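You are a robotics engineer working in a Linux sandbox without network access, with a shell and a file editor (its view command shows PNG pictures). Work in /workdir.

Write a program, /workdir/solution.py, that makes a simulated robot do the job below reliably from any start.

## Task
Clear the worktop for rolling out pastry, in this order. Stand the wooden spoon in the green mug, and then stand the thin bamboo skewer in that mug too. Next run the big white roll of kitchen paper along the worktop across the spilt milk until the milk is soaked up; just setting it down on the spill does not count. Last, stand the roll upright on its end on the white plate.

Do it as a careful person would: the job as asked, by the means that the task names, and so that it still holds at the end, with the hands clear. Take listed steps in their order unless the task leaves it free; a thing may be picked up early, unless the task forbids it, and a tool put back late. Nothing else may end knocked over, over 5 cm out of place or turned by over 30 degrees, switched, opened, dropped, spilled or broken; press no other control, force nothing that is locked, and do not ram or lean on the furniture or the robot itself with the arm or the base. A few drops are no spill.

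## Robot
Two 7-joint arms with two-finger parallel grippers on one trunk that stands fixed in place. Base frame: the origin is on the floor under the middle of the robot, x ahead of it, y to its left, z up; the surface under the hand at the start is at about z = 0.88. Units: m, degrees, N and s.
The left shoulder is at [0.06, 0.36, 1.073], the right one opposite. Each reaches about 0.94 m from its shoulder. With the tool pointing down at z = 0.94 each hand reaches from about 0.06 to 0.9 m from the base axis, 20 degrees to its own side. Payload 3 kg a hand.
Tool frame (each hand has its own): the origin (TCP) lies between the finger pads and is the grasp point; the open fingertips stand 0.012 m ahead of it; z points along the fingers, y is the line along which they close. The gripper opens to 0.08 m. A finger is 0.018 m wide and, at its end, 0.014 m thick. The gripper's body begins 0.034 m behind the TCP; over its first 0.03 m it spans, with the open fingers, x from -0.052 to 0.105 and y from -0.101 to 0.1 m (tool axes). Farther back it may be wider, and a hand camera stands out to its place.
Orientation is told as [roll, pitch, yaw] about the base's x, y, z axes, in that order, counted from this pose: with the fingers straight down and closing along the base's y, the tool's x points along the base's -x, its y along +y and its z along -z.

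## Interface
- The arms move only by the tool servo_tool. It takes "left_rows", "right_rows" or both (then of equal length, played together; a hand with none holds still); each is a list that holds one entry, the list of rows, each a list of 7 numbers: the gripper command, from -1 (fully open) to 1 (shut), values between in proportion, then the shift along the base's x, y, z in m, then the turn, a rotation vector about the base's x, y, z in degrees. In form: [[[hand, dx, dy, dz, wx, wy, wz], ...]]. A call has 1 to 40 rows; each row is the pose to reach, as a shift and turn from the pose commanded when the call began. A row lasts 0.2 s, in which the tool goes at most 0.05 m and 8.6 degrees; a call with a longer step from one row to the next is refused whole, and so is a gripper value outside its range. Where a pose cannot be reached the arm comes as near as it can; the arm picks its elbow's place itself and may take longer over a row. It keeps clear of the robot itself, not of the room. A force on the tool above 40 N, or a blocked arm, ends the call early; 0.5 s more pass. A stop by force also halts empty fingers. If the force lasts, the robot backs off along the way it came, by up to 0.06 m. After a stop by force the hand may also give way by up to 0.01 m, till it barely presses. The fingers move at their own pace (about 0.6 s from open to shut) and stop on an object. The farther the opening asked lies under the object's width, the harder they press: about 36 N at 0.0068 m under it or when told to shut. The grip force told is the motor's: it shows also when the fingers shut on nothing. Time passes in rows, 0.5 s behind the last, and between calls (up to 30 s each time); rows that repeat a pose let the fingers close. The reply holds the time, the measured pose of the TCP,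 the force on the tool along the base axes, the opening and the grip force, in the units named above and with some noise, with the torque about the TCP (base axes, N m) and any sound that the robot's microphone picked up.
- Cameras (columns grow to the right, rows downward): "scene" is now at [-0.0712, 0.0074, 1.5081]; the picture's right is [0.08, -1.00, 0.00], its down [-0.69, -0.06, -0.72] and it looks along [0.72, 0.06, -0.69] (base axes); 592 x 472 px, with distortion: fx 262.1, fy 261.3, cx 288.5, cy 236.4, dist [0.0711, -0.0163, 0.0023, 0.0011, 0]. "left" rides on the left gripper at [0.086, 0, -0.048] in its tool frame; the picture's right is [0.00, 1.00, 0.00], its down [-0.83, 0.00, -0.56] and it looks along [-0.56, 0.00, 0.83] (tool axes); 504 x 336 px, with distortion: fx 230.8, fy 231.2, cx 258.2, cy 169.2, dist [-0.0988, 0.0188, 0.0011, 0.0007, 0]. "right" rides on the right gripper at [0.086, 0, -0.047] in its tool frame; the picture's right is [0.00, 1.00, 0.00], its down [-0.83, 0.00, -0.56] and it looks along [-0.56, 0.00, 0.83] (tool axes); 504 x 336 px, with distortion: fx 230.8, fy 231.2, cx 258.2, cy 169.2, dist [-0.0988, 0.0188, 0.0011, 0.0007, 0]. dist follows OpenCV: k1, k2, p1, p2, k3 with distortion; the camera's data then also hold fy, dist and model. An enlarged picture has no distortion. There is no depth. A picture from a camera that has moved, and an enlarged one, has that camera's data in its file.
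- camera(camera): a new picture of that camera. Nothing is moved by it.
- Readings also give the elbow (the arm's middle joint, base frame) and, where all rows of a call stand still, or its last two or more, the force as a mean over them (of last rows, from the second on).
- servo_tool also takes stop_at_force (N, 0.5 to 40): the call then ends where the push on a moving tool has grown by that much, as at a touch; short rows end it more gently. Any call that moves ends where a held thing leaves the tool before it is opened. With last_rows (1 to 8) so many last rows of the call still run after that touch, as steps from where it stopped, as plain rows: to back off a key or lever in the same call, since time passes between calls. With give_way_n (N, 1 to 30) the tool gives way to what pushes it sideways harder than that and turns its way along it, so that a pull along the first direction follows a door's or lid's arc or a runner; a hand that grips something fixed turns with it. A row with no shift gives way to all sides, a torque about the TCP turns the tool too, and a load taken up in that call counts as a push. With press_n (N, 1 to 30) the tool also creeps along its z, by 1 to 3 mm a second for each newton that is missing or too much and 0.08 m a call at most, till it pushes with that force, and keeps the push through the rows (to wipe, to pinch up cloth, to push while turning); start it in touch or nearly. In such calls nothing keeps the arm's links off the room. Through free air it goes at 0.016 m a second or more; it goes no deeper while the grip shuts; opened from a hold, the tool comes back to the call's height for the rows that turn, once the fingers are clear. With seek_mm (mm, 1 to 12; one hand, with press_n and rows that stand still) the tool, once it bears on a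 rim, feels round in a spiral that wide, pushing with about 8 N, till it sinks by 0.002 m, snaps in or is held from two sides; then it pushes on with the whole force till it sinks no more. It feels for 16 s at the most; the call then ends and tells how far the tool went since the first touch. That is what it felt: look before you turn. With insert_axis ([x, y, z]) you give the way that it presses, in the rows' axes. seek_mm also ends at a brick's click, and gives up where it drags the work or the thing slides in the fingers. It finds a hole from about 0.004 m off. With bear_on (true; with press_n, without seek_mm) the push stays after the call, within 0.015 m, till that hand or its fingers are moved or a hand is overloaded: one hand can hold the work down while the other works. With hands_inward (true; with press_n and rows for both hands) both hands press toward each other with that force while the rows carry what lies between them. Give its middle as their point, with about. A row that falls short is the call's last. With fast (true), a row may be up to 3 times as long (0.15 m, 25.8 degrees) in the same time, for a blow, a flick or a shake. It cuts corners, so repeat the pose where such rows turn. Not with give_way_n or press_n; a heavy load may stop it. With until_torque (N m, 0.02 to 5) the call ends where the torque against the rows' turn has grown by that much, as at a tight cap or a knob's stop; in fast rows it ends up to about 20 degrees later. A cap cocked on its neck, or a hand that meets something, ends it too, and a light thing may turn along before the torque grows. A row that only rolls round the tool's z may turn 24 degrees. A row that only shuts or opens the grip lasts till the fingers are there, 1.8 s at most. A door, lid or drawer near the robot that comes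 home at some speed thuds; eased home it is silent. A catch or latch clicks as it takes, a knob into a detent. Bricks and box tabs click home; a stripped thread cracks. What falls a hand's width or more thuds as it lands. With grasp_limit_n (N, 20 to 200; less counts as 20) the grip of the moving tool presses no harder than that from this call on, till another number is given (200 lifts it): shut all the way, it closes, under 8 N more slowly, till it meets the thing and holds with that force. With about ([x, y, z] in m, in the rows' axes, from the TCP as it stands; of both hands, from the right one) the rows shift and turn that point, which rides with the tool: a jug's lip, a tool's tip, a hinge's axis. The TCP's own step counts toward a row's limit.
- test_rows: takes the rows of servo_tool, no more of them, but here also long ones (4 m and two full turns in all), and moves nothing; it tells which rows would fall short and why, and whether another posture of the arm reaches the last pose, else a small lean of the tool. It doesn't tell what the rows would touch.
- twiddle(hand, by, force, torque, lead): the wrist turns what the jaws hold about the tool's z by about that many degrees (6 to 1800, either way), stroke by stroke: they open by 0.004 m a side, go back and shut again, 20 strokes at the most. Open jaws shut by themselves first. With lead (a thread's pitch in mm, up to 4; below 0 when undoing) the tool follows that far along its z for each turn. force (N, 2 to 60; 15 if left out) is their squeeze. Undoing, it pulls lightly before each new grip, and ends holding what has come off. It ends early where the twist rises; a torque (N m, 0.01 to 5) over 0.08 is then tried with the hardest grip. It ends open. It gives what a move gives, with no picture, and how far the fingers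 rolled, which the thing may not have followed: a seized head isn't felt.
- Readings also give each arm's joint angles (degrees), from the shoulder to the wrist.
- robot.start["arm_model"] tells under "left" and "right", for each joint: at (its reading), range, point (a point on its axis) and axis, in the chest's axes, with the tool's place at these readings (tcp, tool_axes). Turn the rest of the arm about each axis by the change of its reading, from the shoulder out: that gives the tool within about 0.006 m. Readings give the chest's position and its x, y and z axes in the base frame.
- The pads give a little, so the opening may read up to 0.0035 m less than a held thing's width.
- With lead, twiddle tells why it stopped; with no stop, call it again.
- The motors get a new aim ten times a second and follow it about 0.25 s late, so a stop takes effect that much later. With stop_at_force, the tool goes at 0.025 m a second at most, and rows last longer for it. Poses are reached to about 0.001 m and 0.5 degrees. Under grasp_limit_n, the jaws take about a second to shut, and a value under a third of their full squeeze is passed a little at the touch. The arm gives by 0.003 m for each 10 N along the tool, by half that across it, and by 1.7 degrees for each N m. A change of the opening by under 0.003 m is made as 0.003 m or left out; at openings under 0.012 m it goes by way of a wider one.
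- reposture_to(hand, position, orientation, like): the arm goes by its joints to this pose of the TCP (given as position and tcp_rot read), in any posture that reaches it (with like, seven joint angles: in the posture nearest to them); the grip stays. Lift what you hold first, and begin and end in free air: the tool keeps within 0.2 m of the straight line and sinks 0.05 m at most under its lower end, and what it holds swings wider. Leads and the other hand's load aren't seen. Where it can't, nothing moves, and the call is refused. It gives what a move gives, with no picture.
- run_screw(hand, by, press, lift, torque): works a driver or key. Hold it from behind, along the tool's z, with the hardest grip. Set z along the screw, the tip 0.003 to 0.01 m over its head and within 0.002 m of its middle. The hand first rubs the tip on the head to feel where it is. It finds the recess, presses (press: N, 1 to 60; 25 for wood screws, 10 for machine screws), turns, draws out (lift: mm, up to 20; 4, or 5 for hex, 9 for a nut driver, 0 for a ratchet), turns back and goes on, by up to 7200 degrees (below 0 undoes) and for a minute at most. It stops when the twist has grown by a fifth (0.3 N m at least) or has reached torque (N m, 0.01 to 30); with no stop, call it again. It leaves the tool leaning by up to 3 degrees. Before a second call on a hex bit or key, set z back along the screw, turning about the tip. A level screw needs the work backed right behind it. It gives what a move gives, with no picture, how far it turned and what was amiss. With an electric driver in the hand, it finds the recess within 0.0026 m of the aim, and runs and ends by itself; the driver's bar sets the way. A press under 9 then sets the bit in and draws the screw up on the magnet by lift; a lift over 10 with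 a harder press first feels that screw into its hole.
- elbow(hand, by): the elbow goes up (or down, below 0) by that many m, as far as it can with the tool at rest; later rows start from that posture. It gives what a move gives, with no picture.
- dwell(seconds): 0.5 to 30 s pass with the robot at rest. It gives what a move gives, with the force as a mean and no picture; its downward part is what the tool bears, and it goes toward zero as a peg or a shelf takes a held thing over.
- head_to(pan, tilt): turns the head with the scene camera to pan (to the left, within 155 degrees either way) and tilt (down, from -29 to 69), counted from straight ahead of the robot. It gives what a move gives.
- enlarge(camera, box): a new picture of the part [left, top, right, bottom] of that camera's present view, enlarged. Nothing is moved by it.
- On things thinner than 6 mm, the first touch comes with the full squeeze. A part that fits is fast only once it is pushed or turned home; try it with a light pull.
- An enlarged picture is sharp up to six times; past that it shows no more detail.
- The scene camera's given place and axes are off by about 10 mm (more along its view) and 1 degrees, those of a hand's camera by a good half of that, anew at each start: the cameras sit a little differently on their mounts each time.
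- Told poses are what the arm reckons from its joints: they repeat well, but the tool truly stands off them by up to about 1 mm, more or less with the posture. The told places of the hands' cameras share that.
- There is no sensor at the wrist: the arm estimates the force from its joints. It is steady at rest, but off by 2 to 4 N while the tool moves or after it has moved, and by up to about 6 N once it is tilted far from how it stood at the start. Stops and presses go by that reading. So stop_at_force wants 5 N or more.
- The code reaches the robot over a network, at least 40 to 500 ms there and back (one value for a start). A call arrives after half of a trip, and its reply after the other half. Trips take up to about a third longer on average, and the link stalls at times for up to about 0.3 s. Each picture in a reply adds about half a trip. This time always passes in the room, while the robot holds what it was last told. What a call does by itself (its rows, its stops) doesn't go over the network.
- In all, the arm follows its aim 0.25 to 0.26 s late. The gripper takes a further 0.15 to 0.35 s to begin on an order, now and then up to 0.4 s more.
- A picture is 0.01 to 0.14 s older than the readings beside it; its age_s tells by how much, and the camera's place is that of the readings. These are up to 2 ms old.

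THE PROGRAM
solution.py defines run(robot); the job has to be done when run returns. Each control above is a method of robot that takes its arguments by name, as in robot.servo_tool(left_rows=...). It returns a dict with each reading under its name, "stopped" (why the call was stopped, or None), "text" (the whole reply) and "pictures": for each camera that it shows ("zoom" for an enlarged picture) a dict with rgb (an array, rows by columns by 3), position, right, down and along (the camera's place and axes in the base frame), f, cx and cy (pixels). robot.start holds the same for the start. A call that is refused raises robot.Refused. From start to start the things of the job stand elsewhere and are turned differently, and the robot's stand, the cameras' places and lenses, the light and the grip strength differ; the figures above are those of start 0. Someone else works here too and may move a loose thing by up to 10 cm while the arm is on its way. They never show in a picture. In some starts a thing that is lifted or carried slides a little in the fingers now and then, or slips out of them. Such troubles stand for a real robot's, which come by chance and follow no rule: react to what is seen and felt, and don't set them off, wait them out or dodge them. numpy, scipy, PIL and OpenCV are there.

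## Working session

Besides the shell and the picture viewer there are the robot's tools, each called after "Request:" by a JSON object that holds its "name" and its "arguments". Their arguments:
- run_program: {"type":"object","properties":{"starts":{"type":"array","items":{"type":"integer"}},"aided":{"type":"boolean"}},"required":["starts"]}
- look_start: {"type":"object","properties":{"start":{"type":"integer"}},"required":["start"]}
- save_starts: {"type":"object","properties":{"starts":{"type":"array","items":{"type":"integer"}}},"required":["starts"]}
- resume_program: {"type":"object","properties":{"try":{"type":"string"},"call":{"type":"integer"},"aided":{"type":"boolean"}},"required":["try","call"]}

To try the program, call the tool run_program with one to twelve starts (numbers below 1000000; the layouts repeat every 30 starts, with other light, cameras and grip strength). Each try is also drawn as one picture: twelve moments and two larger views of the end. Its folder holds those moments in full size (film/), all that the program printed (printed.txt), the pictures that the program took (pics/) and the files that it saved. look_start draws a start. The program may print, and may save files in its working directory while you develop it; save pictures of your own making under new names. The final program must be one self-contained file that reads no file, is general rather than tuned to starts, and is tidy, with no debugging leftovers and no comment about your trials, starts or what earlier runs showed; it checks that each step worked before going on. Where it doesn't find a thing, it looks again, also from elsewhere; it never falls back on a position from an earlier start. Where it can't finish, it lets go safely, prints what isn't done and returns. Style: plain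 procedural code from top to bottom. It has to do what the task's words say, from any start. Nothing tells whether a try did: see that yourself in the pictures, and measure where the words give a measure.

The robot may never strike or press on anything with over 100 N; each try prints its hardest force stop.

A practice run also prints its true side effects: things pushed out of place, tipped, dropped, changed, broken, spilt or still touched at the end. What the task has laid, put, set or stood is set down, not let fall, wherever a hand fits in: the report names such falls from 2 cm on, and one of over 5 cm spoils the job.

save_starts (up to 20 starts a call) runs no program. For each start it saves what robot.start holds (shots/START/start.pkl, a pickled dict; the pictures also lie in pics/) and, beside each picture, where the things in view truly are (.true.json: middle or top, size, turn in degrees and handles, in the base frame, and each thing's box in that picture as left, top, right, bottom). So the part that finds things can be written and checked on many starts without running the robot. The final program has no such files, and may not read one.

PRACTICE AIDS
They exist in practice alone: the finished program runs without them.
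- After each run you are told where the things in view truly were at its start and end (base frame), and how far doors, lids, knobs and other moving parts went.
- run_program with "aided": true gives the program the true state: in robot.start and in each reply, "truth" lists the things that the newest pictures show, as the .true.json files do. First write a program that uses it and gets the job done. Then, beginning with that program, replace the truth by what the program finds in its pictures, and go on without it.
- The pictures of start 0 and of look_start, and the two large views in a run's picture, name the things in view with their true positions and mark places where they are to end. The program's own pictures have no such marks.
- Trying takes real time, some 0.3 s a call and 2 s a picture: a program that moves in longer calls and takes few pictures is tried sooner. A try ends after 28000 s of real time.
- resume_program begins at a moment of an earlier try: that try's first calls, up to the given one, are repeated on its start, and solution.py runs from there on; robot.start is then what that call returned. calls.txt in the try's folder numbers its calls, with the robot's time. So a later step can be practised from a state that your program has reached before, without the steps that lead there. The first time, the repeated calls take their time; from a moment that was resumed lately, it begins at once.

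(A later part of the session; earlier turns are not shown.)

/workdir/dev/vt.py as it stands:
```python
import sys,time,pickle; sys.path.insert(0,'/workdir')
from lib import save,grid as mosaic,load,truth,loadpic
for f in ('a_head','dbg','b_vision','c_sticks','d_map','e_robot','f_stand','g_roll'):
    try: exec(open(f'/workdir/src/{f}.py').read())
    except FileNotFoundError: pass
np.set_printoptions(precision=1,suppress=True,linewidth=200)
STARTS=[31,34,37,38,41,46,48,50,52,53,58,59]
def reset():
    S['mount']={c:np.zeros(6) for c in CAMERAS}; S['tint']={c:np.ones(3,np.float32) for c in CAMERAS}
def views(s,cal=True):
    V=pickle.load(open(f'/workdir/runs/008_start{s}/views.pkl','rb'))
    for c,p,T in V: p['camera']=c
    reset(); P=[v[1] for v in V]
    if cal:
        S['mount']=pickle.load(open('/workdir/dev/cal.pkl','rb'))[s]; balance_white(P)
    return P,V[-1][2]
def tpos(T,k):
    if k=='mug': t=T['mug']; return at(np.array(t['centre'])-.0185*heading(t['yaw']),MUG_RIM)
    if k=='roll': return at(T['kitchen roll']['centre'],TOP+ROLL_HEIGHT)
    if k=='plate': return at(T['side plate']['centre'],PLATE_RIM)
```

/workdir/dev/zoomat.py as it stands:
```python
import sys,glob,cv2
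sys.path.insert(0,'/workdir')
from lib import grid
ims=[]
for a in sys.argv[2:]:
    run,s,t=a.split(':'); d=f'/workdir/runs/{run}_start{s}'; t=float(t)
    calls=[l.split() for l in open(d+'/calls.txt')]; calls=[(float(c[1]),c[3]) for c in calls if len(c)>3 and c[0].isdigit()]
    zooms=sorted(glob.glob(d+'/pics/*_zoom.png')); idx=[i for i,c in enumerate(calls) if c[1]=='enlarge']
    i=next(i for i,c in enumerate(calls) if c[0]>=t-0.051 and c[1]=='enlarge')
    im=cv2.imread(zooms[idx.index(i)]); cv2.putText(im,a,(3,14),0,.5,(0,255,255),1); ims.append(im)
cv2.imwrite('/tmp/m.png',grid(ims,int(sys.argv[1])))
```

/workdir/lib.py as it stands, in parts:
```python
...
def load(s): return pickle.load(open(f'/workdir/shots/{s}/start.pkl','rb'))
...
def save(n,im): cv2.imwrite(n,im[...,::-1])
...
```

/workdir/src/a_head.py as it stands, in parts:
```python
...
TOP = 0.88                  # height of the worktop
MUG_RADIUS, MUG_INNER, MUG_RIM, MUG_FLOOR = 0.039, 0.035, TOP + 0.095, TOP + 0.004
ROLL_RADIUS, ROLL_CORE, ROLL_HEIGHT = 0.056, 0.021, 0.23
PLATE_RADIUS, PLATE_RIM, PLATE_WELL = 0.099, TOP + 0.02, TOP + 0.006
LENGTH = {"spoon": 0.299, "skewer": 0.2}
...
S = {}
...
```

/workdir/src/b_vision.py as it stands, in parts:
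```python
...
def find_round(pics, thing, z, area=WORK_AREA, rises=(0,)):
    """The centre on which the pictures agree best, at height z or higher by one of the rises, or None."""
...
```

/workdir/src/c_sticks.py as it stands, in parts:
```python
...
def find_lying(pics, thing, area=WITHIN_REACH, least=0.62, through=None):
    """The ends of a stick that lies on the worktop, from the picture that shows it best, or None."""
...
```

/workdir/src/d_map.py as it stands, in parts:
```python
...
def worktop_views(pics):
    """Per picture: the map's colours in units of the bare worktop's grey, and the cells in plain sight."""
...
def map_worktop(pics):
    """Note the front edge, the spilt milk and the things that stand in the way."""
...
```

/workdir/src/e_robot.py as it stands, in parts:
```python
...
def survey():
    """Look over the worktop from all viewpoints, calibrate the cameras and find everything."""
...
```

Request:
{"name": "run_program", "arguments": {"starts": [102,103,104,105,106,107,108,109,110,111,112,113]}}

```text
start 102: the program ran to its end; ended at 727 s after 409 calls; force stops 11, the hardest at 56 N; side effects: teaspoon was pushed out of place; picture: runs/019_start102/film.png
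truly, at the start (base frame, m): wooden spoon middle [0.649, 0.471, 0.888], turned 87.0 degrees; mug middle [0.782, 0.176, 0.927], turned -65.0 degrees; bamboo skewer middle [0.537, 0.37, 0.882], turned 87.0 degrees; kitchen roll middle [0.607, -0.048, 0.995], turned 148.0 degrees; side plate middle [0.578, -0.243, 0.89], turned -177.0 degrees
truly, at the end (base frame, m): wooden spoon middle [0.813, 0.15, 1.012], turned 143.0 degrees; mug middle [0.779, 0.164, 0.927], turned -59.0 degrees; bamboo skewer middle [0.802, 0.167, 0.985], turned -73.0 degrees; kitchen roll middle [0.577, -0.241, 1.001], turned 147.0 degrees; side plate middle [0.578, -0.243, 0.89], turned -177.0 degrees; teaspoon middle [0.75, 0.326, 0.887], turned -156.0 degrees; oven glove middle [0.607, -0.519, 0.894], turned -86.0 degrees; oven door middle [0.997, -0.411, 1.023], turned to -0.0 degrees (shut 0.0, open 88.0); whisk middle [0.785, 0.61, 0.907], turned -87.0 degrees
truly, parts that move: oven door turns from 0 (shut) to 88 (open) degrees: -0 at the start, -0 to -0 on the way, -0 at the end; baking cupboard drawer slides from 0 (shut) to 475 (open) mm: 0 at the start, 0 to 0 on the way, 0 at the end
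The job is done.

start 103: the program ran to its end; ended at 312 s after 168 calls; force stops 0; side effects: none; picture: runs/019_start103/film.png
truly, at the start (base frame, m): wooden spoon middle [0.713, 0.438, 0.888], turned -89.0 degrees; mug middle [0.817, 0.102, 0.927], turned -172.0 degrees; bamboo skewer middle [0.629, 0.343, 0.882], turned -79.0 degrees; kitchen roll middle [0.612, -0.09, 0.995], turned -84.0 degrees; side plate middle [0.69, -0.3, 0.89], turned -90.0 degrees; teaspoon middle [0.85, 0.31, 0.887], turned -82.0 degrees
truly, at the end (base frame, m): wooden spoon middle [0.86, 0.06, 1.012], turned 120.0 degrees; mug middle [0.817, 0.102, 0.927], turned -172.0 degrees; bamboo skewer middle [0.86, 0.079, 0.982], turned -91.0 degrees; kitchen roll middle [0.689, -0.302, 1.001], turned -83.0 degrees; side plate middle [0.69, -0.3, 0.89], turned -90.0 degrees; oven glove middle [0.656, -0.569, 0.894], turned -86.0 degrees; whisk middle [0.835, 0.56, 0.907], turned -87.0 degrees
truly, parts that move: baking cupboard drawer slides from 0 (shut) to 475 (open) mm: 0 at the start, 0 to 0 on the way, 0 at the end; top tool cabinet drawer slides from 0 (shut) to 475 (open) mm: 0 at the start, 0 to 0 on the way, 0 at the end; oven door turns from 0 (shut) to 88 (open) degrees: -0 at the start, -0 to -0 on the way, -0 at the end
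The job is done.

start 104: the program ran to its end; ended at 357 s after 196 calls; force stops 0; side effects: none; picture: runs/019_start104/film.png
truly, at the start (base frame, m): wooden spoon middle [0.75, 0.42, 0.888], turned -90.0 degrees; mug middle [0.826, 0.09, 0.927], turned 107.0 degrees; bamboo skewer middle [0.658, 0.448, 0.882], turned 83.0 degrees; kitchen roll middle [0.689, -0.065, 0.995], turned 83.0 degrees; side plate middle [0.69, -0.3, 0.89], turned -90.0 degrees; loaf tin middle [0.955, -0.145, 0.915], turned 2.0 degrees; pastry brush middle [0.93, -0.245, 0.886], turned -2.0 degrees
truly, at the end (base frame, m): wooden spoon middle [0.847, 0.024, 1.012], turned 110.0 degrees; mug middle [0.826, 0.09, 0.927], turned 107.0 degrees; bamboo skewer middle [0.828, 0.039, 0.976], turned 127.0 degrees; kitchen roll middle [0.69, -0.301, 1.001], turned 84.0 degrees; side plate middle [0.69, -0.3, 0.89], turned -90.0 degrees; oven glove middle [0.656, -0.569, 0.894], turned -86.0 degrees; whisk middle [0.835, 0.56, 0.907], turned -87.0 degrees
truly, parts that move: baking cupboard drawer slides from 0 (shut) to 475 (open) mm: 0 at the start, 0 to 0 on the way, 0 at the end; top tool cabinet drawer slides from 0 (shut) to 475 (open) mm: 0 at the start, 0 to 0 on the way, 0 at the end; oven door turns from 0 (shut) to 88 (open) degrees: -0 at the start, -0 to -0 on the way, -0 at the end
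The job is done.

start 105: the program ran to its end; ended at 257 s after 158 calls; force stops 0; side effects: none; picture: runs/019_start105/film.png
truly, at the start (base frame, m): wooden spoon middle [0.679, 0.53, 0.888], turned 87.0 degrees; mug middle [0.792, 0.165, 0.927], turned -77.0 degrees; bamboo skewer middle [0.594, 0.553, 0.882], turned 68.0 degrees; kitchen roll middle [0.626, -0.047, 0.995], turned -162.0 degrees; side plate middle [0.64, -0.25, 0.89], turned -90.0 degrees; teaspoon middle [0.8, 0.36, 0.887], turned -82.0 degrees
truly, at the end (base frame, m): wooden spoon middle [0.82, 0.141, 1.012], turned 126.0 degrees; mug middle [0.792, 0.165, 0.927], turned -77.0 degrees; bamboo skewer middle [0.817, 0.165, 0.978], turned 103.0 degrees; kitchen roll middle [0.64, -0.252, 1.001], turned -161.0 degrees; side plate middle [0.64, -0.25, 0.89], turned -90.0 degrees; oven glove middle [0.607, -0.519, 0.894], turned -86.0 degrees; teaspoon middle [0.8, 0.36, 0.887], turned -82.0 degrees; oven door middle [0.997, -0.411, 1.023], turned to -0.0 degrees (shut 0.0, open 88.0); whisk middle [0.785, 0.61, 0.907], turned -87.0 degrees
truly, parts that move: oven door turns from 0 (shut) to 88 (open) degrees: -0 at the start, -0 to -0 on the way, -0 at the end; baking cupboard drawer slides from 0 (shut) to 475 (open) mm: 0 at the start, 0 to 0 on the way, 0 at the end
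The job is done.

start 106: the program ran to its end; ended at 317 s after 193 calls; force stops 0; side effects: none; picture: runs/019_start106/film.png
truly, at the start (base frame, m): wooden spoon middle [0.781, 0.328, 0.888], turned 85.0 degrees; mug middle [0.876, 0.077, 0.927], turned -57.0 degrees; bamboo skewer middle [0.643, 0.321, 0.882], turned -87.0 degrees; kitchen roll middle [0.69, -0.13, 0.995], turned 139.0 degrees; side plate middle [0.745, -0.338, 0.89], turned -1.0 degrees
truly, at the end (base frame, m): wooden spoon middle [0.895, 0.048, 1.012], turned 122.0 degrees; mug middle [0.876, 0.077, 0.927], turned -57.0 degrees; bamboo skewer middle [0.894, 0.071, 0.978], turned -84.0 degrees; kitchen roll middle [0.746, -0.339, 1.001], turned 139.0 degrees; side plate middle [0.745, -0.338, 0.89], turned -1.0 degrees
truly, parts that move: baking cupboard drawer slides from 0 (shut) to 475 (open) mm: 0 at the start, 0 to 0 on the way, 0 at the end; oven door turns from 0 (shut) to 88 (open) degrees: -0 at the start, -0 to -0 on the way, -0 at the end
The job is done.

start 107: the program ran to its end; ended at 269 s after 168 calls; force stops 0; side effects: none; picture: runs/019_start107/film.png
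truly, at the start (base frame, m): wooden spoon middle [0.719, 0.57, 0.888], turned 85.0 degrees; mug middle [0.835, 0.097, 0.927], turned 166.0 degrees; bamboo skewer middle [0.667, 0.213, 0.882], turned 2.0 degrees; kitchen roll middle [0.711, -0.127, 0.995], turned -7.0 degrees; side plate middle [0.69, -0.35, 0.89], turned -90.0 degrees
truly, at the end (base frame, m): wooden spoon middle [0.877, 0.048, 1.012], turned 120.0 degrees; mug middle [0.835, 0.097, 0.927], turned 166.0 degrees; bamboo skewer middle [0.876, 0.071, 0.978], turned 90.0 degrees; kitchen roll middle [0.691, -0.351, 1.001], turned -7.0 degrees; side plate middle [0.69, -0.35, 0.89], turned -90.0 degrees; whisk middle [0.835, 0.51, 0.907], turned -87.0 degrees
truly, parts that move: top tool cabinet drawer slides from 0 (shut) to 475 (open) mm: 0 at the start, 0 to 0 on the way, 0 at the end; baking cupboard drawer slides from 0 (shut) to 475 (open) mm: 0 at the start, 0 to 0 on the way, 0 at the end; second tool cabinet drawer slides from 0 (shut) to 475 (open) mm: 0 at the start, 0 to 0 on the way, 0 at the end; oven door turns from 0 (shut) to 88 (open) degrees: -0 at the start, -0 to -0 on the way, -0 at the end
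The job is done.

start 108: the program ran to its end; ended at 338 s after 165 calls; force stops 0; side effects: none; picture: runs/019_start108/film.png
truly, at the start (base frame, m): wooden spoon middle [0.696, 0.312, 0.888], turned 90.0 degrees; mug middle [0.888, -0.01, 0.927], turned -89.0 degrees; bamboo skewer middle [0.598, 0.41, 0.882], turned 66.0 degrees; kitchen roll middle [0.605, -0.112, 0.995], turned 28.0 degrees; side plate middle [0.69, -0.35, 0.89], turned -90.0 degrees
truly, at the end (base frame, m): wooden spoon middle [0.911, -0.039, 1.012], turned 114.0 degrees; mug middle [0.888, -0.01, 0.927], turned -89.0 degrees; bamboo skewer middle [0.888, -0.024, 0.972], turned 122.0 degrees; kitchen roll middle [0.691, -0.35, 1.001], turned 27.0 degrees; side plate middle [0.69, -0.35, 0.89], turned -90.0 degrees; whisk middle [0.835, 0.51, 0.907], turned -87.0 degrees
truly, parts that move: baking cupboard drawer slides from 0 (shut) to 475 (open) mm: 0 at the start, 0 to 0 on the way, 0 at the end; oven door turns from 0 (shut) to 88 (open) degrees: -0 at the start, -0 to -0 on the way, -0 at the end
The job is done.

start 109: the program ran to its end; ended at 258 s after 160 calls; force stops 0; side effects: none; picture: runs/019_start109/film.png
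truly, at the start (base frame, m): wooden spoon middle [0.75, 0.42, 0.888], turned -90.0 degrees; mug middle [0.818, 0.101, 0.927], turned 15.0 degrees; bamboo skewer middle [0.648, 0.467, 0.882], turned 119.0 degrees; kitchen roll middle [0.677, -0.125, 0.995], turned 1.0 degrees; side plate middle [0.69, -0.3, 0.89], turned -90.0 degrees
truly, at the end (base frame, m): wooden spoon middle [0.825, 0.051, 1.012], turned 119.0 degrees; mug middle [0.818, 0.102, 0.927], turned 15.0 degrees; bamboo skewer middle [0.828, 0.077, 0.975], turned 104.0 degrees; kitchen roll middle [0.69, -0.3, 1.001], turned 0.0 degrees; side plate middle [0.69, -0.3, 0.89], turned -90.0 degrees; oven glove middle [0.656, -0.569, 0.894], turned -86.0 degrees; whisk middle [0.835, 0.56, 0.907], turned -87.0 degrees
truly, parts that move: baking cupboard drawer slides from 0 (shut) to 475 (open) mm: 0 at the start, 0 to 0 on the way, 0 at the end; top tool cabinet drawer slides from 0 (shut) to 475 (open) mm: 0 at the start, 0 to 0 on the way, 0 at the end; oven door turns from 0 (shut) to 88 (open) degrees: -0 at the start, -0 to -0 on the way, -0 at the end
The job is done.

start 110: the program ran to its end; ended at 334 s after 188 calls; force stops 0; side effects: none; picture: runs/019_start110/film.png
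truly, at the start (base frame, m): wooden spoon middle [0.699, 0.305, 0.888], turned -81.0 degrees; mug middle [0.84, 0.152, 0.927], turned -90.0 degrees; bamboo skewer middle [0.592, 0.375, 0.882], turned 72.0 degrees; kitchen roll middle [0.732, -0.085, 0.995], turned -113.0 degrees; side plate middle [0.627, -0.279, 0.89], turned -180.0 degrees
truly, at the end (base frame, m): wooden spoon middle [0.87, 0.128, 1.012], turned 126.0 degrees; mug middle [0.84, 0.152, 0.927], turned -90.0 degrees; bamboo skewer middle [0.867, 0.147, 0.983], turned 92.0 degrees; kitchen roll middle [0.626, -0.279, 1.001], turned -113.0 degrees; side plate middle [0.627, -0.279, 0.89], turned -180.0 degrees; oven glove middle [0.657, -0.569, 0.894], turned -86.0 degrees; whisk middle [0.835, 0.56, 0.907], turned -87.0 degrees
truly, parts that move: baking cupboard drawer slides from 0 (shut) to 475 (open) mm: 0 at the start, 0 to 0 on the way, 0 at the end
The job is done.

start 111: the program ran to its end; ended at 394 s after 217 calls; force stops 0; side effects: none; picture: runs/019_start111/film.png
truly, at the start (base frame, m): wooden spoon middle [0.648, 0.399, 0.888], turned 84.0 degrees; mug middle [0.79, 0.186, 0.927], turned -5.0 degrees; bamboo skewer middle [0.573, 0.378, 0.882], turned 89.0 degrees; kitchen roll middle [0.668, -0.017, 0.995], turned -101.0 degrees; side plate middle [0.637, -0.227, 0.89], turned -3.0 degrees; teaspoon middle [0.8, 0.36, 0.887], turned -82.0 degrees
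truly, at the end (base frame, m): wooden spoon middle [0.8, 0.144, 1.012], turned 124.0 degrees; mug middle [0.79, 0.186, 0.927], turned -5.0 degrees; bamboo skewer middle [0.8, 0.171, 0.975], turned 108.0 degrees; kitchen roll middle [0.635, -0.226, 1.001], turned -103.0 degrees; side plate middle [0.637, -0.227, 0.89], turned -3.0 degrees; oven glove middle [0.607, -0.519, 0.894], turned -86.0 degrees; teaspoon middle [0.8, 0.36, 0.887], turned -82.0 degrees; oven door middle [0.997, -0.411, 1.023], turned to -0.0 degrees (shut 0.0, open 88.0); whisk middle [0.785, 0.61, 0.907], turned -87.0 degrees
truly, parts that move: oven door turns from 0 (shut) to 88 (open) degrees: -0 at the start, -0 to -0 on the way, -0 at the end; baking cupboard drawer slides from 0 (shut) to 475 (open) mm: 0 at the start, 0 to 0 on the way, 0 at the end
The job is done.

start 112: the program ran to its end; ended at 266 s after 158 calls; force stops 0; side effects: none; picture: runs/019_start112/film.png
truly, at the start (base frame, m): wooden spoon middle [0.685, 0.457, 0.888], turned -89.0 degrees; mug middle [0.781, -0.023, 0.927], turned 147.0 degrees; bamboo skewer middle [0.624, 0.235, 0.882], turned -81.0 degrees; kitchen roll middle [0.614, -0.118, 0.995], turned -175.0 degrees; side plate middle [0.604, -0.315, 0.89], turned -82.0 degrees; loaf tin middle [0.905, -0.195, 0.915], turned 2.0 degrees
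truly, at the end (base frame, m): wooden spoon middle [0.817, -0.079, 1.012], turned 111.0 degrees; mug middle [0.781, -0.023, 0.927], turned 147.0 degrees; bamboo skewer middle [0.797, -0.066, 0.978], turned 137.0 degrees; kitchen roll middle [0.604, -0.316, 1.001], turned -175.0 degrees; side plate middle [0.604, -0.315, 0.89], turned -82.0 degrees; whisk middle [0.785, 0.51, 0.907], turned -87.0 degrees; oven door middle [0.997, -0.512, 1.023], turned to -0.0 degrees (shut 0.0, open 88.0); teaspoon middle [0.8, 0.26, 0.887], turned -82.0 degrees
truly, parts that move: oven door turns from 0 (shut) to 88 (open) degrees: -0 at the start, -0 to -0 on the way, -0 at the end; top tool cabinet drawer slides from 0 (shut) to 475 (open) mm: 0 at the start, 0 to 0 on the way, 0 at the end; baking cupboard drawer slides from 0 (shut) to 475 (open) mm: 0 at the start, 0 to 0 on the way, 0 at the end; second tool cabinet drawer slides from 0 (shut) to 475 (open) mm: 0 at the start, 0 to 0 on the way, 0 at the end
The job is done.

start 113: the program ran to its end; ended at 307 s after 177 calls; force stops 0; side effects: none; picture: runs/019_start113/film.png
truly, at the start (base frame, m): wooden spoon middle [0.598, 0.62, 0.888], turned -132.0 degrees; mug middle [0.769, 0.115, 0.927], turned -71.0 degrees; bamboo skewer middle [0.624, 0.264, 0.882], turned -83.0 degrees; kitchen roll middle [0.666, -0.061, 0.995], turned -68.0 degrees; side plate middle [0.64, -0.3, 0.89], turned -90.0 degrees
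truly, at the end (base frame, m): wooden spoon middle [0.785, 0.085, 1.013], turned 119.0 degrees; mug middle [0.769, 0.115, 0.927], turned -71.0 degrees; bamboo skewer middle [0.765, 0.097, 0.98], turned 142.0 degrees; kitchen roll middle [0.638, -0.301, 1.001], turned -66.0 degrees; side plate middle [0.64, -0.3, 0.89], turned -90.0 degrees; whisk middle [0.785, 0.56, 0.907], turned -87.0 degrees; teaspoon middle [0.8, 0.31, 0.887], turned -82.0 degrees; oven door middle [0.997, -0.462, 1.023], turned to -0.0 degrees (shut 0.0, open 88.0); oven glove middle [0.606, -0.569, 0.894], turned -86.0 degrees
truly, parts that move: oven door turns from 0 (shut) to 88 (open) degrees: -0 at the start, -0 to -0 on the way, -0 at the end; top tool cabinet drawer slides from 0 (shut) to 475 (open) mm: 0 at the start, 0 to 0 on the way, 0 at the end; second tool cabinet drawer slides from 0 (shut) to 475 (open) mm: 0 at the start, 0 to 0 on the way, 0 at the end; kitchen scale tare button slides from 0 (shut) to 2 (open) mm: -0 at the start, -0 to -0 on the way, -0 at the end; baking cupboard drawer slides from 0 (shut) to 475 (open) mm: 0 at the start, 0 to 0 on the way, 0 at the end
The job is done.
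```

```bash
cd /workdir && ./sm 019 12 | cut -c1-330; ./lg 019 102 40 330 | grep -v "standing" | cut -c1-175 | head -70
```

```text
== 102: 152.8 DROP|152.8 attempt skewer False False|199.9 DROP|199.9 attempt skewer True False|260.1 DROP|260.1 attempt skewer False False|297.7 DROP|297.7 attempt skewer False False|342.6 attempt skewer False False|386.5 attempt skewer False False|424.2 passed its limit|428.2 passed its limit|
== 103: 188.7 sk [-0.0126 0.1468 0.333 ]|264.7 milk 0 unseen 0|306.6 sk [-0.0047 0.0448 0.2636]|
== 104: 80.9 DROP|80.9 attempt spoon False False|111.8 DROP|111.8 attempt spoon False False|160.4 DROP|160.4 attempt spoon True False|227.1 sk [-0.0345 0.0954 0.2539]|303.3 milk 3 unseen 0|303.3 milk 3 unseen 0|349.2 sk [-0.0141 -0. 0.0306]|349.2 stands skewer None|
== 105: 156.9 sk [-0.0024 -0. 0.1755]|219.2 milk 0 unseen 0|254.0 sk [0. 0. 0.]|254.0 stands skewer None|
== 106: 162.4 sk [-0.0029 -0.0001 0.1541]|235.6 milk 13 unseen 0|276.9 milk 0 unseen 0|313.1 sk [-0. -0. 0.0001]|313.1 stands skewer None|
== 107: 160.8 sk [-0.0009 -0. 0.0593]|160.8 stands skewer None|173.4 sk [-0.0003 -0. 0.011 ]|173.4 stands skewer None|231.8 milk 0 unseen 0|266.2 sk [0. 0. 0.]|266.2 stands skewer None|
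== 108: 204.6 sk [0. 0.215 0.5208]|284.7 milk 0 unseen 0|327.5 sk [-0.0224 -0. 0.0609]|327.5 stands skewer None|
== 109: 156.8 sk [-0.0291 -0.0032 0.5686]|222.2 milk 0 unseen 0|255.9 sk [0. 0. 0.]|255.9 stands skewer None|
== 110: 173.8 sk [-0.0354 -0.0216 0.5445]|248.1 milk 4 unseen 0|291.3 milk 0 unseen 0|328.9 sk [-0.2101 -0.02 0.6209]|
== 111: 80.4 DROP|80.4 attempt spoon False False|115.4 attempt spoon False False|155.6 DROP|155.6 attempt spoon False False|278.9 sk [-0.0161 -0.0108 0.4373]|350.9 milk 0 unseen 0|388.6 sk [0. 0. 0.]|388.6 stands skewer None|
== 112: 168.1 sk [-0. 0.1239 0.258 ]|229.7 milk 0 unseen 0|263.7 sk [-0.0075 -0.0002 0.1279]|
== 113: 146.8 DROP|146.8 attempt skewer False False|202.1 sk [-0.0354 0.0272 0.231 ]|266.1 milk 0 unseen 0|303.9 sk [-0.0219 -0.0042 0.2958]|
47.3 survey {'mug': ([0.7756,0.1922,0.975 ]),'roll': ([ 0.6069,-0.0474, 1.11 ]),'plate': ([ 0.5778,-0.2423, 0.9 ]),'spoon': ([[0.6401,0.3236,0.887 ], [0.6603,0.6209,0.887 ]]),
47.3 DONE find the things on the worktop
71.1 lying spoon [[0.6408 0.3279 0.887 ] [0.658 0.6254 0.887 ]]
74.8 low look [[0.6393 0.3203 0.887 ] [0.6583 0.6177 0.887 ]] (np.float64(0.224),0)
79.9 l [0.6453,0.4027,0.893] [0.0,0.1,87.0] F [-1.1,0.4,0.6] op 0.0364 0.0 q [-12,21,8,119,-4,40,86] stopped in row 8 (left hand): FORCE 
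91.2 locate mug [0.7754 0.1921 0.975 ] 0.2
91.2 held spoon (([-0.221 , 0. , 0.0049]),([ 1. ,-0. , 0.0034]))
96.0 locate mug [0.7756 0.192 0.975 ] 0.2
96.0 held spoon (([-0.221 ,-0. , 0.0038]),([0.9999,0. ,0.0108]))
101.9 locate mug [0.7753 0.1923 0.975 ] 0.4
111.6 l [0.8142,0.1406,1.0886] [0.0,66.7,126.6] F [-0.8,0.2,-2.9] op 0.0113 28.9 q [5,28,9,92,86,35,71] stopped in row 8 (left hand): FORCE 
111.6 foot [-0.0111 0.0157 0.0001] lean 24 yaw 126.78667840559297
111.6 attempt spoon True True
116.2 locate mug [0.7754 0.1919 0.975 ] 0.4
116.2 stands spoon [[-0.02 0.022 0.884 ] [ 0.0799 -0.1029 1.1366]]
127.9 DONE stand the spoon in the mug
137.2 lying skewer [[0.5322 0.2704 0.882 ] [0.5424 0.4691 0.882 ]]
140.9 low look [[0.5318 0.2669 0.882 ] [0.5418 0.4657 0.882 ]] (np.float64(0.165),0)
146.1 l [0.5336,0.3051,0.8933] [-0.1,0.1,87.3] F [-0.7,0.1,0.8] op 0.0362 0.1 q [-6,6,12,142,-2,32,95] stopped in row 9 (left hand): FORCE 
152.8 l [0.5914,0.3475,0.952] [0.1,-0.2,87.1] F [-0.6,-1.3,-0.7] op 0.0 22.4 q [-8,7,9,130,-2,44,90] stopped in row 5 (left hand): the held thing left the tool 
152.8 attempt skewer False False
164.8 lying skewer [[0.5499 0.284 0.882 ] [0.5611 0.4827 0.882 ]]
175.3 lying skewer [[0.5497 0.2852 0.882 ] [0.561 0.4839 0.882 ]]
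179.1 low look [[0.5496 0.2806 0.882 ] [0.5607 0.4793 0.882 ]] (np.float64(0.165),0)
183.9 l [0.552,0.319,0.8931] [0.0,-0.2,87.1] F [0.0,-0.8,1.2] op 0.036 0.0 q [-5,8,10,139,-3,34,94] stopped in row 7 (left hand): FORCE 
195.9 locate mug [0.7755 0.1919 0.975 ] 0.0
195.9 held skewer (([-0.165 ,-0. , 0.0111]),([ 1. , 0. ,-0.0036]))
199.9 l [0.6966,0.2793,1.1741] [62.1,90.0,-171.2] F [-0.9,0.9,-2.5] op 0.0 22.7 q [-16,3,10,122,109,64,51] stopped in row 9 (left hand): the held thing left the tool 
199.9 attempt skewer True False
238.0 lying skewer [[0.8677 0.1523 0.882 ] [0.7798 0.3308 0.882 ]]
243.6 lying skewer [[0.8677 0.1524 0.882 ] [0.7801 0.331 0.882 ]]
247.3 low look [[0.8664 0.1553 0.882 ] [0.7787 0.3339 0.882 ]] (np.float64(0.165),False)
251.7 l [0.7958,0.3002,0.8988] [0.2,-0.1,-63.8] F [-0.3,-0.9,1.3] op 0.036 0.3 q [-4,45,12,78,-10,58,-54] stopped in row 5 (left hand): FORCE 
253.6 l [0.7952,0.2999,0.8984] [0.5,-0.2,-63.8] F [-0.5,-0.4,0.8] op 0.036 0.0 q [-4,45,12,78,-10,57,-54] stopped in row 5 (left hand): FORCE 
255.4 l [0.7953,0.3001,0.8985] [0.1,0.0,-63.8] F [-0.4,-0.3,1.3] op 0.036 0.3 q [-4,45,12,78,-10,58,-54] stopped in row 5 (left hand): FORCE 
260.1 l [0.7942,0.3003,0.9183] [0.2,0.0,-63.9] F [-0.6,-1.1,-1.2] op 0.0 21.3 q [-4,44,12,78,-10,60,-54] stopped in row 4 (left hand): the held thing left the tool 
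260.1 attempt skewer False False
274.2 lying skewer [[0.8664 0.1533 0.882 ] [0.7591 0.3209 0.882 ]]
281.1 lying skewer [[0.8676 0.1517 0.882 ] [0.7608 0.3196 0.882 ]]
284.7 low look [[0.8657 0.1553 0.882 ] [0.7587 0.323 0.882 ]] (np.float64(0.165),False)
289.1 l [0.7795,0.2912,0.8986] [0.6,-0.2,-57.4] F [-1.2,-1.4,2.8] op 0.036 0.0 q [-6,42,14,83,-12,55,-45] stopped in row 5 (left hand): FORCE 
291.1 l [0.7795,0.2913,0.8987] [0.4,-0.1,-57.8] F [-0.6,-0.7,1.3] op 0.036 0.1 q [-6,42,14,83,-12,56,-46] stopped in row 5 (left hand): FORCE 
292.7 l [0.779,0.2911,0.8988] [0.0,0.2,-57.8] F [0.1,-1.2,1.3] op 0.036 0.2 q [-6,42,15,83,-12,56,-46] stopped in row 4 (left hand): FORCE 
297.7 l [0.779,0.2913,0.9181] [0.0,0.2,-57.4] F [-0.1,-1.5,-0.8] op 0.0 1.2 q [-6,41,15,82,-12,58,-46] stopped in row 4 (left hand): the held thing left the tool 
297.7 attempt skewer False False
322.7 lying skewer [[0.8666 0.1518 0.882 ] [0.7565 0.3175 0.882 ]]
328.5 lying skewer [[0.8669 0.1525 0.882 ] [0.7567 0.3182 0.882 ]]
```

```bash
cd /workdir && ./lg 019 102 330 640 | grep -v "standing" | cut -c1-165 | head -64; python3 dev/zoomat.py 2 019:102:243.6 019:102:328.5
```

```text
332.2 low look [[0.8656 0.1544 0.882 ] [0.7556 0.3202 0.882 ]] (np.float64(0.165),False)
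336.6 l [0.7754,0.2898,0.8959] [0.0,-0.1,-56.4] F [-0.6,-1.7,1.7] op 0.036 0.0 q [-7,42,16,84,-13,56,-44] stopped in row 5 (left hand): FORCE 
338.3 l [0.7757,0.2897,0.8959] [0.0,-0.1,-56.4] F [-0.4,-0.9,1.3] op 0.036 0.0 q [-7,42,16,84,-13,56,-44] stopped in row 4 (left hand): FORCE 
340.0 l [0.7759,0.2897,0.8959] [0.0,-0.1,-56.4] F [-0.7,-1.0,0.6] op 0.036 0.1 q [-7,42,16,84,-13,56,-44] stopped in row 4 (left hand): FORCE 
342.6 attempt skewer False False
367.6 lying skewer [[0.8662 0.1523 0.882 ] [0.7529 0.3159 0.882 ]]
373.3 lying skewer [[0.8667 0.1523 0.882 ] [0.7537 0.3162 0.882 ]]
377.1 low look [[0.8945 0.1126 0.882 ] [0.7815 0.2764 0.882 ]] (np.float64(0.145),False)
379.8 lying skewer [[0.867 0.152 0.882 ] [0.7539 0.3158 0.882 ]]
383.4 low look [[0.8683 0.15 0.882 ] [0.7554 0.3138 0.882 ]] (np.float64(0.145),False)
386.5 l [0.783,0.271,0.8934] [0.0,1.0,-54.9] F [-0.1,-0.8,1.5] op 0.0362 0.1 q [-7,45,19,80,-16,58,-39] stopped in row 8 (left hand): FORCE 
386.5 attempt skewer False False
410.6 lying skewer [[0.8664 0.1521 0.882 ] [0.7531 0.3157 0.882 ]]
416.4 lying skewer [[0.8672 0.1516 0.882 ] [0.7541 0.3154 0.882 ]]
421.2 lying skewer [[0.867 0.1518 0.882 ] [0.7538 0.3154 0.882 ]]
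424.2 l [0.7981,0.2563,0.9872] [-0.9,-1.3,-55.4] F [-1.4,0.7,5.8] op 0.0362 0.0 q [-8,43,23,70,-15,69,-41] stopped in row 6 (left hand): the force on the tool passed
425.4 lying skewer [[0.867 0.152 0.882 ] [0.7539 0.3158 0.882 ]]
428.2 l [0.798,0.2562,0.9837] [-1.5,-1.2,-55.7] F [-0.4,-0.5,-0.4] op 0.0362 0.0 q [-8,44,23,70,-14,70,-41] stopped in row 6 (left hand): the force on the tool passe
429.6 lying skewer [[0.8672 0.1516 0.882 ] [0.754 0.3153 0.882 ]]
433.3 l [0.7983,0.2539,0.9405] [-1.4,-2.1,-55.8] F [-1.0,1.6,2.8] op 0.0362 0.0 q [-8,45,22,73,-14,64,-41] stopped in row 9 (left hand): the force on the tool passed
435.0 lying skewer [[0.8672 0.1516 0.882 ] [0.7541 0.3153 0.882 ]]
438.8 l [0.7982,0.253,0.9404] [-1.3,-2.2,-55.7] F [-0.8,1.2,3.7] op 0.0362 0.1 q [-7,45,22,73,-14,64,-41] stopped in row 9 (left hand): the force on the tool passed 
440.6 lying skewer [[0.8673 0.1516 0.882 ] [0.7541 0.3152 0.882 ]]
444.3 l [0.7983,0.254,0.9403] [-1.7,-1.9,-55.6] F [-0.4,2.0,1.5] op 0.0362 0.0 q [-7,46,21,73,-14,64,-42] stopped in row 9 (left hand): the force on the tool passed 
446.2 lying skewer [[0.8667 0.1521 0.882 ] [0.7536 0.3158 0.882 ]]
446.2 attempt skewer False False
470.8 lying skewer [[0.8667 0.1514 0.882 ] [0.7535 0.3151 0.882 ]]
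476.4 lying skewer [[0.8683 0.1503 0.882 ] [0.7552 0.3141 0.882 ]]
479.3 l [0.8136,0.2388,0.9847] [-0.4,-1.7,-54.9] F [-0.7,0.7,-1.2] op 0.0362 0.0 q [-4,47,22,63,-15,71,-40] stopped in row 6 (left hand): the force on the tool passe
480.8 lying skewer [[0.8685 0.1495 0.882 ] [0.7554 0.3132 0.882 ]]
483.7 l [0.811,0.2389,0.9873] [-1.0,-1.2,-55.5] F [-1.4,0.9,3.8] op 0.0362 0.0 q [-4,47,22,63,-15,72,-40] stopped in row 6 (left hand): the force on the tool passed 
484.9 lying skewer [[0.8685 0.1502 0.882 ] [0.7553 0.3138 0.882 ]]
487.8 l [0.812,0.2391,0.987] [-1.1,-1.6,-55.1] F [-1.1,1.5,4.2] op 0.0362 0.1 q [-4,47,21,63,-14,72,-40] stopped in row 6 (left hand): the force on the tool passed i
489.0 lying skewer [[0.8687 0.1493 0.882 ] [0.7557 0.3132 0.882 ]]
492.0 l [0.8128,0.2385,0.9871] [-1.0,-1.1,-55.7] F [0.1,-0.2,3.7] op 0.0362 0.0 q [-4,47,21,62,-14,73,-41] stopped in row 6 (left hand): the force on the tool passed
493.2 lying skewer [[0.8684 0.1499 0.882 ] [0.7552 0.3135 0.882 ]]
496.1 l [0.8125,0.2386,0.9873] [-0.8,-1.1,-55.4] F [0.0,-0.9,5.3] op 0.0361 0.1 q [-3,47,20,62,-14,72,-40] stopped in row 6 (left hand): the force on the tool passed
497.3 lying skewer [[0.8684 0.1501 0.882 ] [0.7551 0.3137 0.882 ]]
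500.2 l [0.8113,0.2385,0.9833] [-1.2,-1.2,-55.2] F [-0.3,-0.4,-1.5] op 0.0362 0.1 q [-3,47,20,63,-13,72,-40] stopped in row 6 (left hand): the force on the tool pass
501.6 lying skewer [[0.8686 0.1492 0.882 ] [0.7555 0.313 0.882 ]]
501.6 attempt skewer False False
510.0 lying skewer [[0.8646 0.1543 0.882 ] [0.7519 0.3183 0.882 ]]
519.5 lying skewer [[0.867 0.1514 0.882 ] [0.7543 0.3154 0.882 ]]
523.3 low look [[0.8931 0.1138 0.882 ] [0.7803 0.2777 0.882 ]] (np.float64(0.145),False)
526.1 lying skewer [[0.867 0.1514 0.882 ] [0.7541 0.3152 0.882 ]]
530.0 low look [[0.8652 0.1544 0.882 ] [0.7524 0.3184 0.882 ]] (np.float64(0.165),False)
534.8 l [0.7738,0.2877,0.8932] [0.1,0.0,-55.8] F [-0.8,-0.7,2.0] op 0.0362 0.0 q [-8,42,18,84,-15,55,-42] stopped in row 7 (left hand): FORCE 
541.6 l [0.7649,0.2881,1.0858] [-0.2,-0.1,-55.7] F [-1.3,-0.2,-1.0] op 0.0 22.8 q [-9,31,20,74,-10,77,-45] stopped in row 6 (left hand): the held thing left the tool
541.6 attempt skewer False False
548.8 lying skewer [[0.8651 0.1536 0.882 ] [0.754 0.3187 0.882 ]]
555.8 lying skewer [[0.8659 0.1534 0.882 ] [0.7544 0.3183 0.882 ]]
559.5 low look [[0.8674 0.1512 0.882 ] [0.7561 0.3162 0.882 ]] (np.float64(0.165),False)
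564.5 l [0.7735,0.2905,0.8934] [0.2,0.3,-55.7] F [-0.6,-0.5,0.8] op 0.036 0.0 q [-9,43,19,84,-16,56,-42] stopped in row 8 (left hand): FORCE 
587.1 locate mug [0.77 0.1791 0.975 ] 13.9
587.1 held skewer (([-0.1649, 0. , 0.017 ]),([ 0.9996,-0. ,-0.0288]))
592.5 locate mug [0.7699 0.1789 0.975 ] 0.2
592.5 held skewer (([-0.1652, 0. , 0.0175]),([ 0.9995,-0. ,-0.0329]))
598.6 locate mug [0.7699 0.1789 0.975 ] 0.0
604.0 foot [0.027 0.007 0.0033] lean 8 yaw 125.69192167760689
604.0 attempt skewer True True
608.4 locate mug [0.7701 0.1782 0.975 ] 0.7
608.4 stands skewer [[ 0.025 0.016 0.884 ] [ 0.0409 -0.0348 1.0768]]
621.2 DONE stand the skewer in the mug
621.2 locate roll [ 0.6061 -0.0472 1.11 ] 0.9
```

View /tmp/m.png

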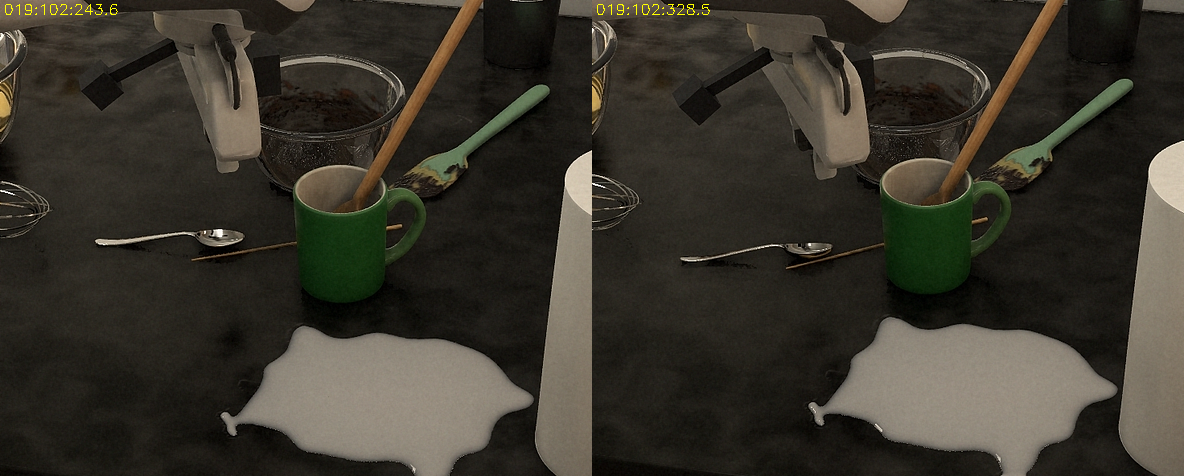

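```bash
cd /workdir && cat dev/t9.py; cat > dev/t14.py <<'EOF'
exec(open('/workdir/dev/vt.py').read())
import glob
def restore(d):
    pics=pickle.load(open(d+'/survey.pkl','rb'))
    _,_,S['mount'],S['tint']=pickle.load(open(sorted(glob.glob(d+'/stand_*.pkl'))[0],'rb'))
    for thing, z in (("mug", MUG_RIM), ("roll", TOP + ROLL_HEIGHT), ("plate", PLATE_RIM)): S[thing] = find_round(pics, thing, z)
    for thing in LENGTH: S[thing] = find_lying(pics, thing)
    map_worktop(pics); return pics
if __name__=='__main__':
    ims=[]
    for d in sys.argv[1:]:
        pics=restore('/workdir/runs/'+d)
        c,p=worktop_views(pics); c=np.where(p[...,None],c,np.nan); im=np.nan_to_num(np.nanmedian(c,0))*40
        im=np.clip(im,0,255).astype(np.uint8); ov=im.copy(); ov[S['clutter']]=(255,0,0)
        ims+=[cv2.resize(x[::-1,::-1],None,fx=2.2,fy=2.2,interpolation=cv2.INTER_NEAREST) for x in (im,ov)]
    save('/tmp/m.png',mosaic(ims,2))
EOF
python3 dev/t14.py 019_start102 019_start108 2>/dev/null
```

```text
exec(open('/workdir/dev/vt.py').read())
np.set_printoptions(precision=3)
import glob
for d in sys.argv[1:]:
    P=pickle.load(open(d+'/survey.pkl','rb')); reset(); balance_white(P); calibrate(P)
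    S.update(standing={},missed=[],now={'left_position':[0.6,0.42,1.24],'left_tcp_rot':[0,-10,-60]})
    for thing, z in (("mug", MUG_RIM), ("roll", TOP + ROLL_HEIGHT), ("plate", PLATE_RIM)): S[thing] = find_round(P[::2], thing, z)
    for thing in LENGTH: S[thing] = find_lying(P[-4:], thing)
    map_worktop(P)
    for th in LENGTH:
        t=time.time(); p,f,l,b=plan_grasp(th); print(d,th,p,round(azimuth(f[:,1])-90),round(f[2,2],3),round(l,3),b,round(time.time()-t,2))
        S['held']=np.array([-l,0,.01]),np.array([1.,0,0]); t=time.time(); print('   yaw',approach_yaw(th),round(time.time()-t,2))
        S['standing']['spoon']=np.array([[-0.017,0.022,0.884],[0.0792,-0.1035,1.1378]])
```

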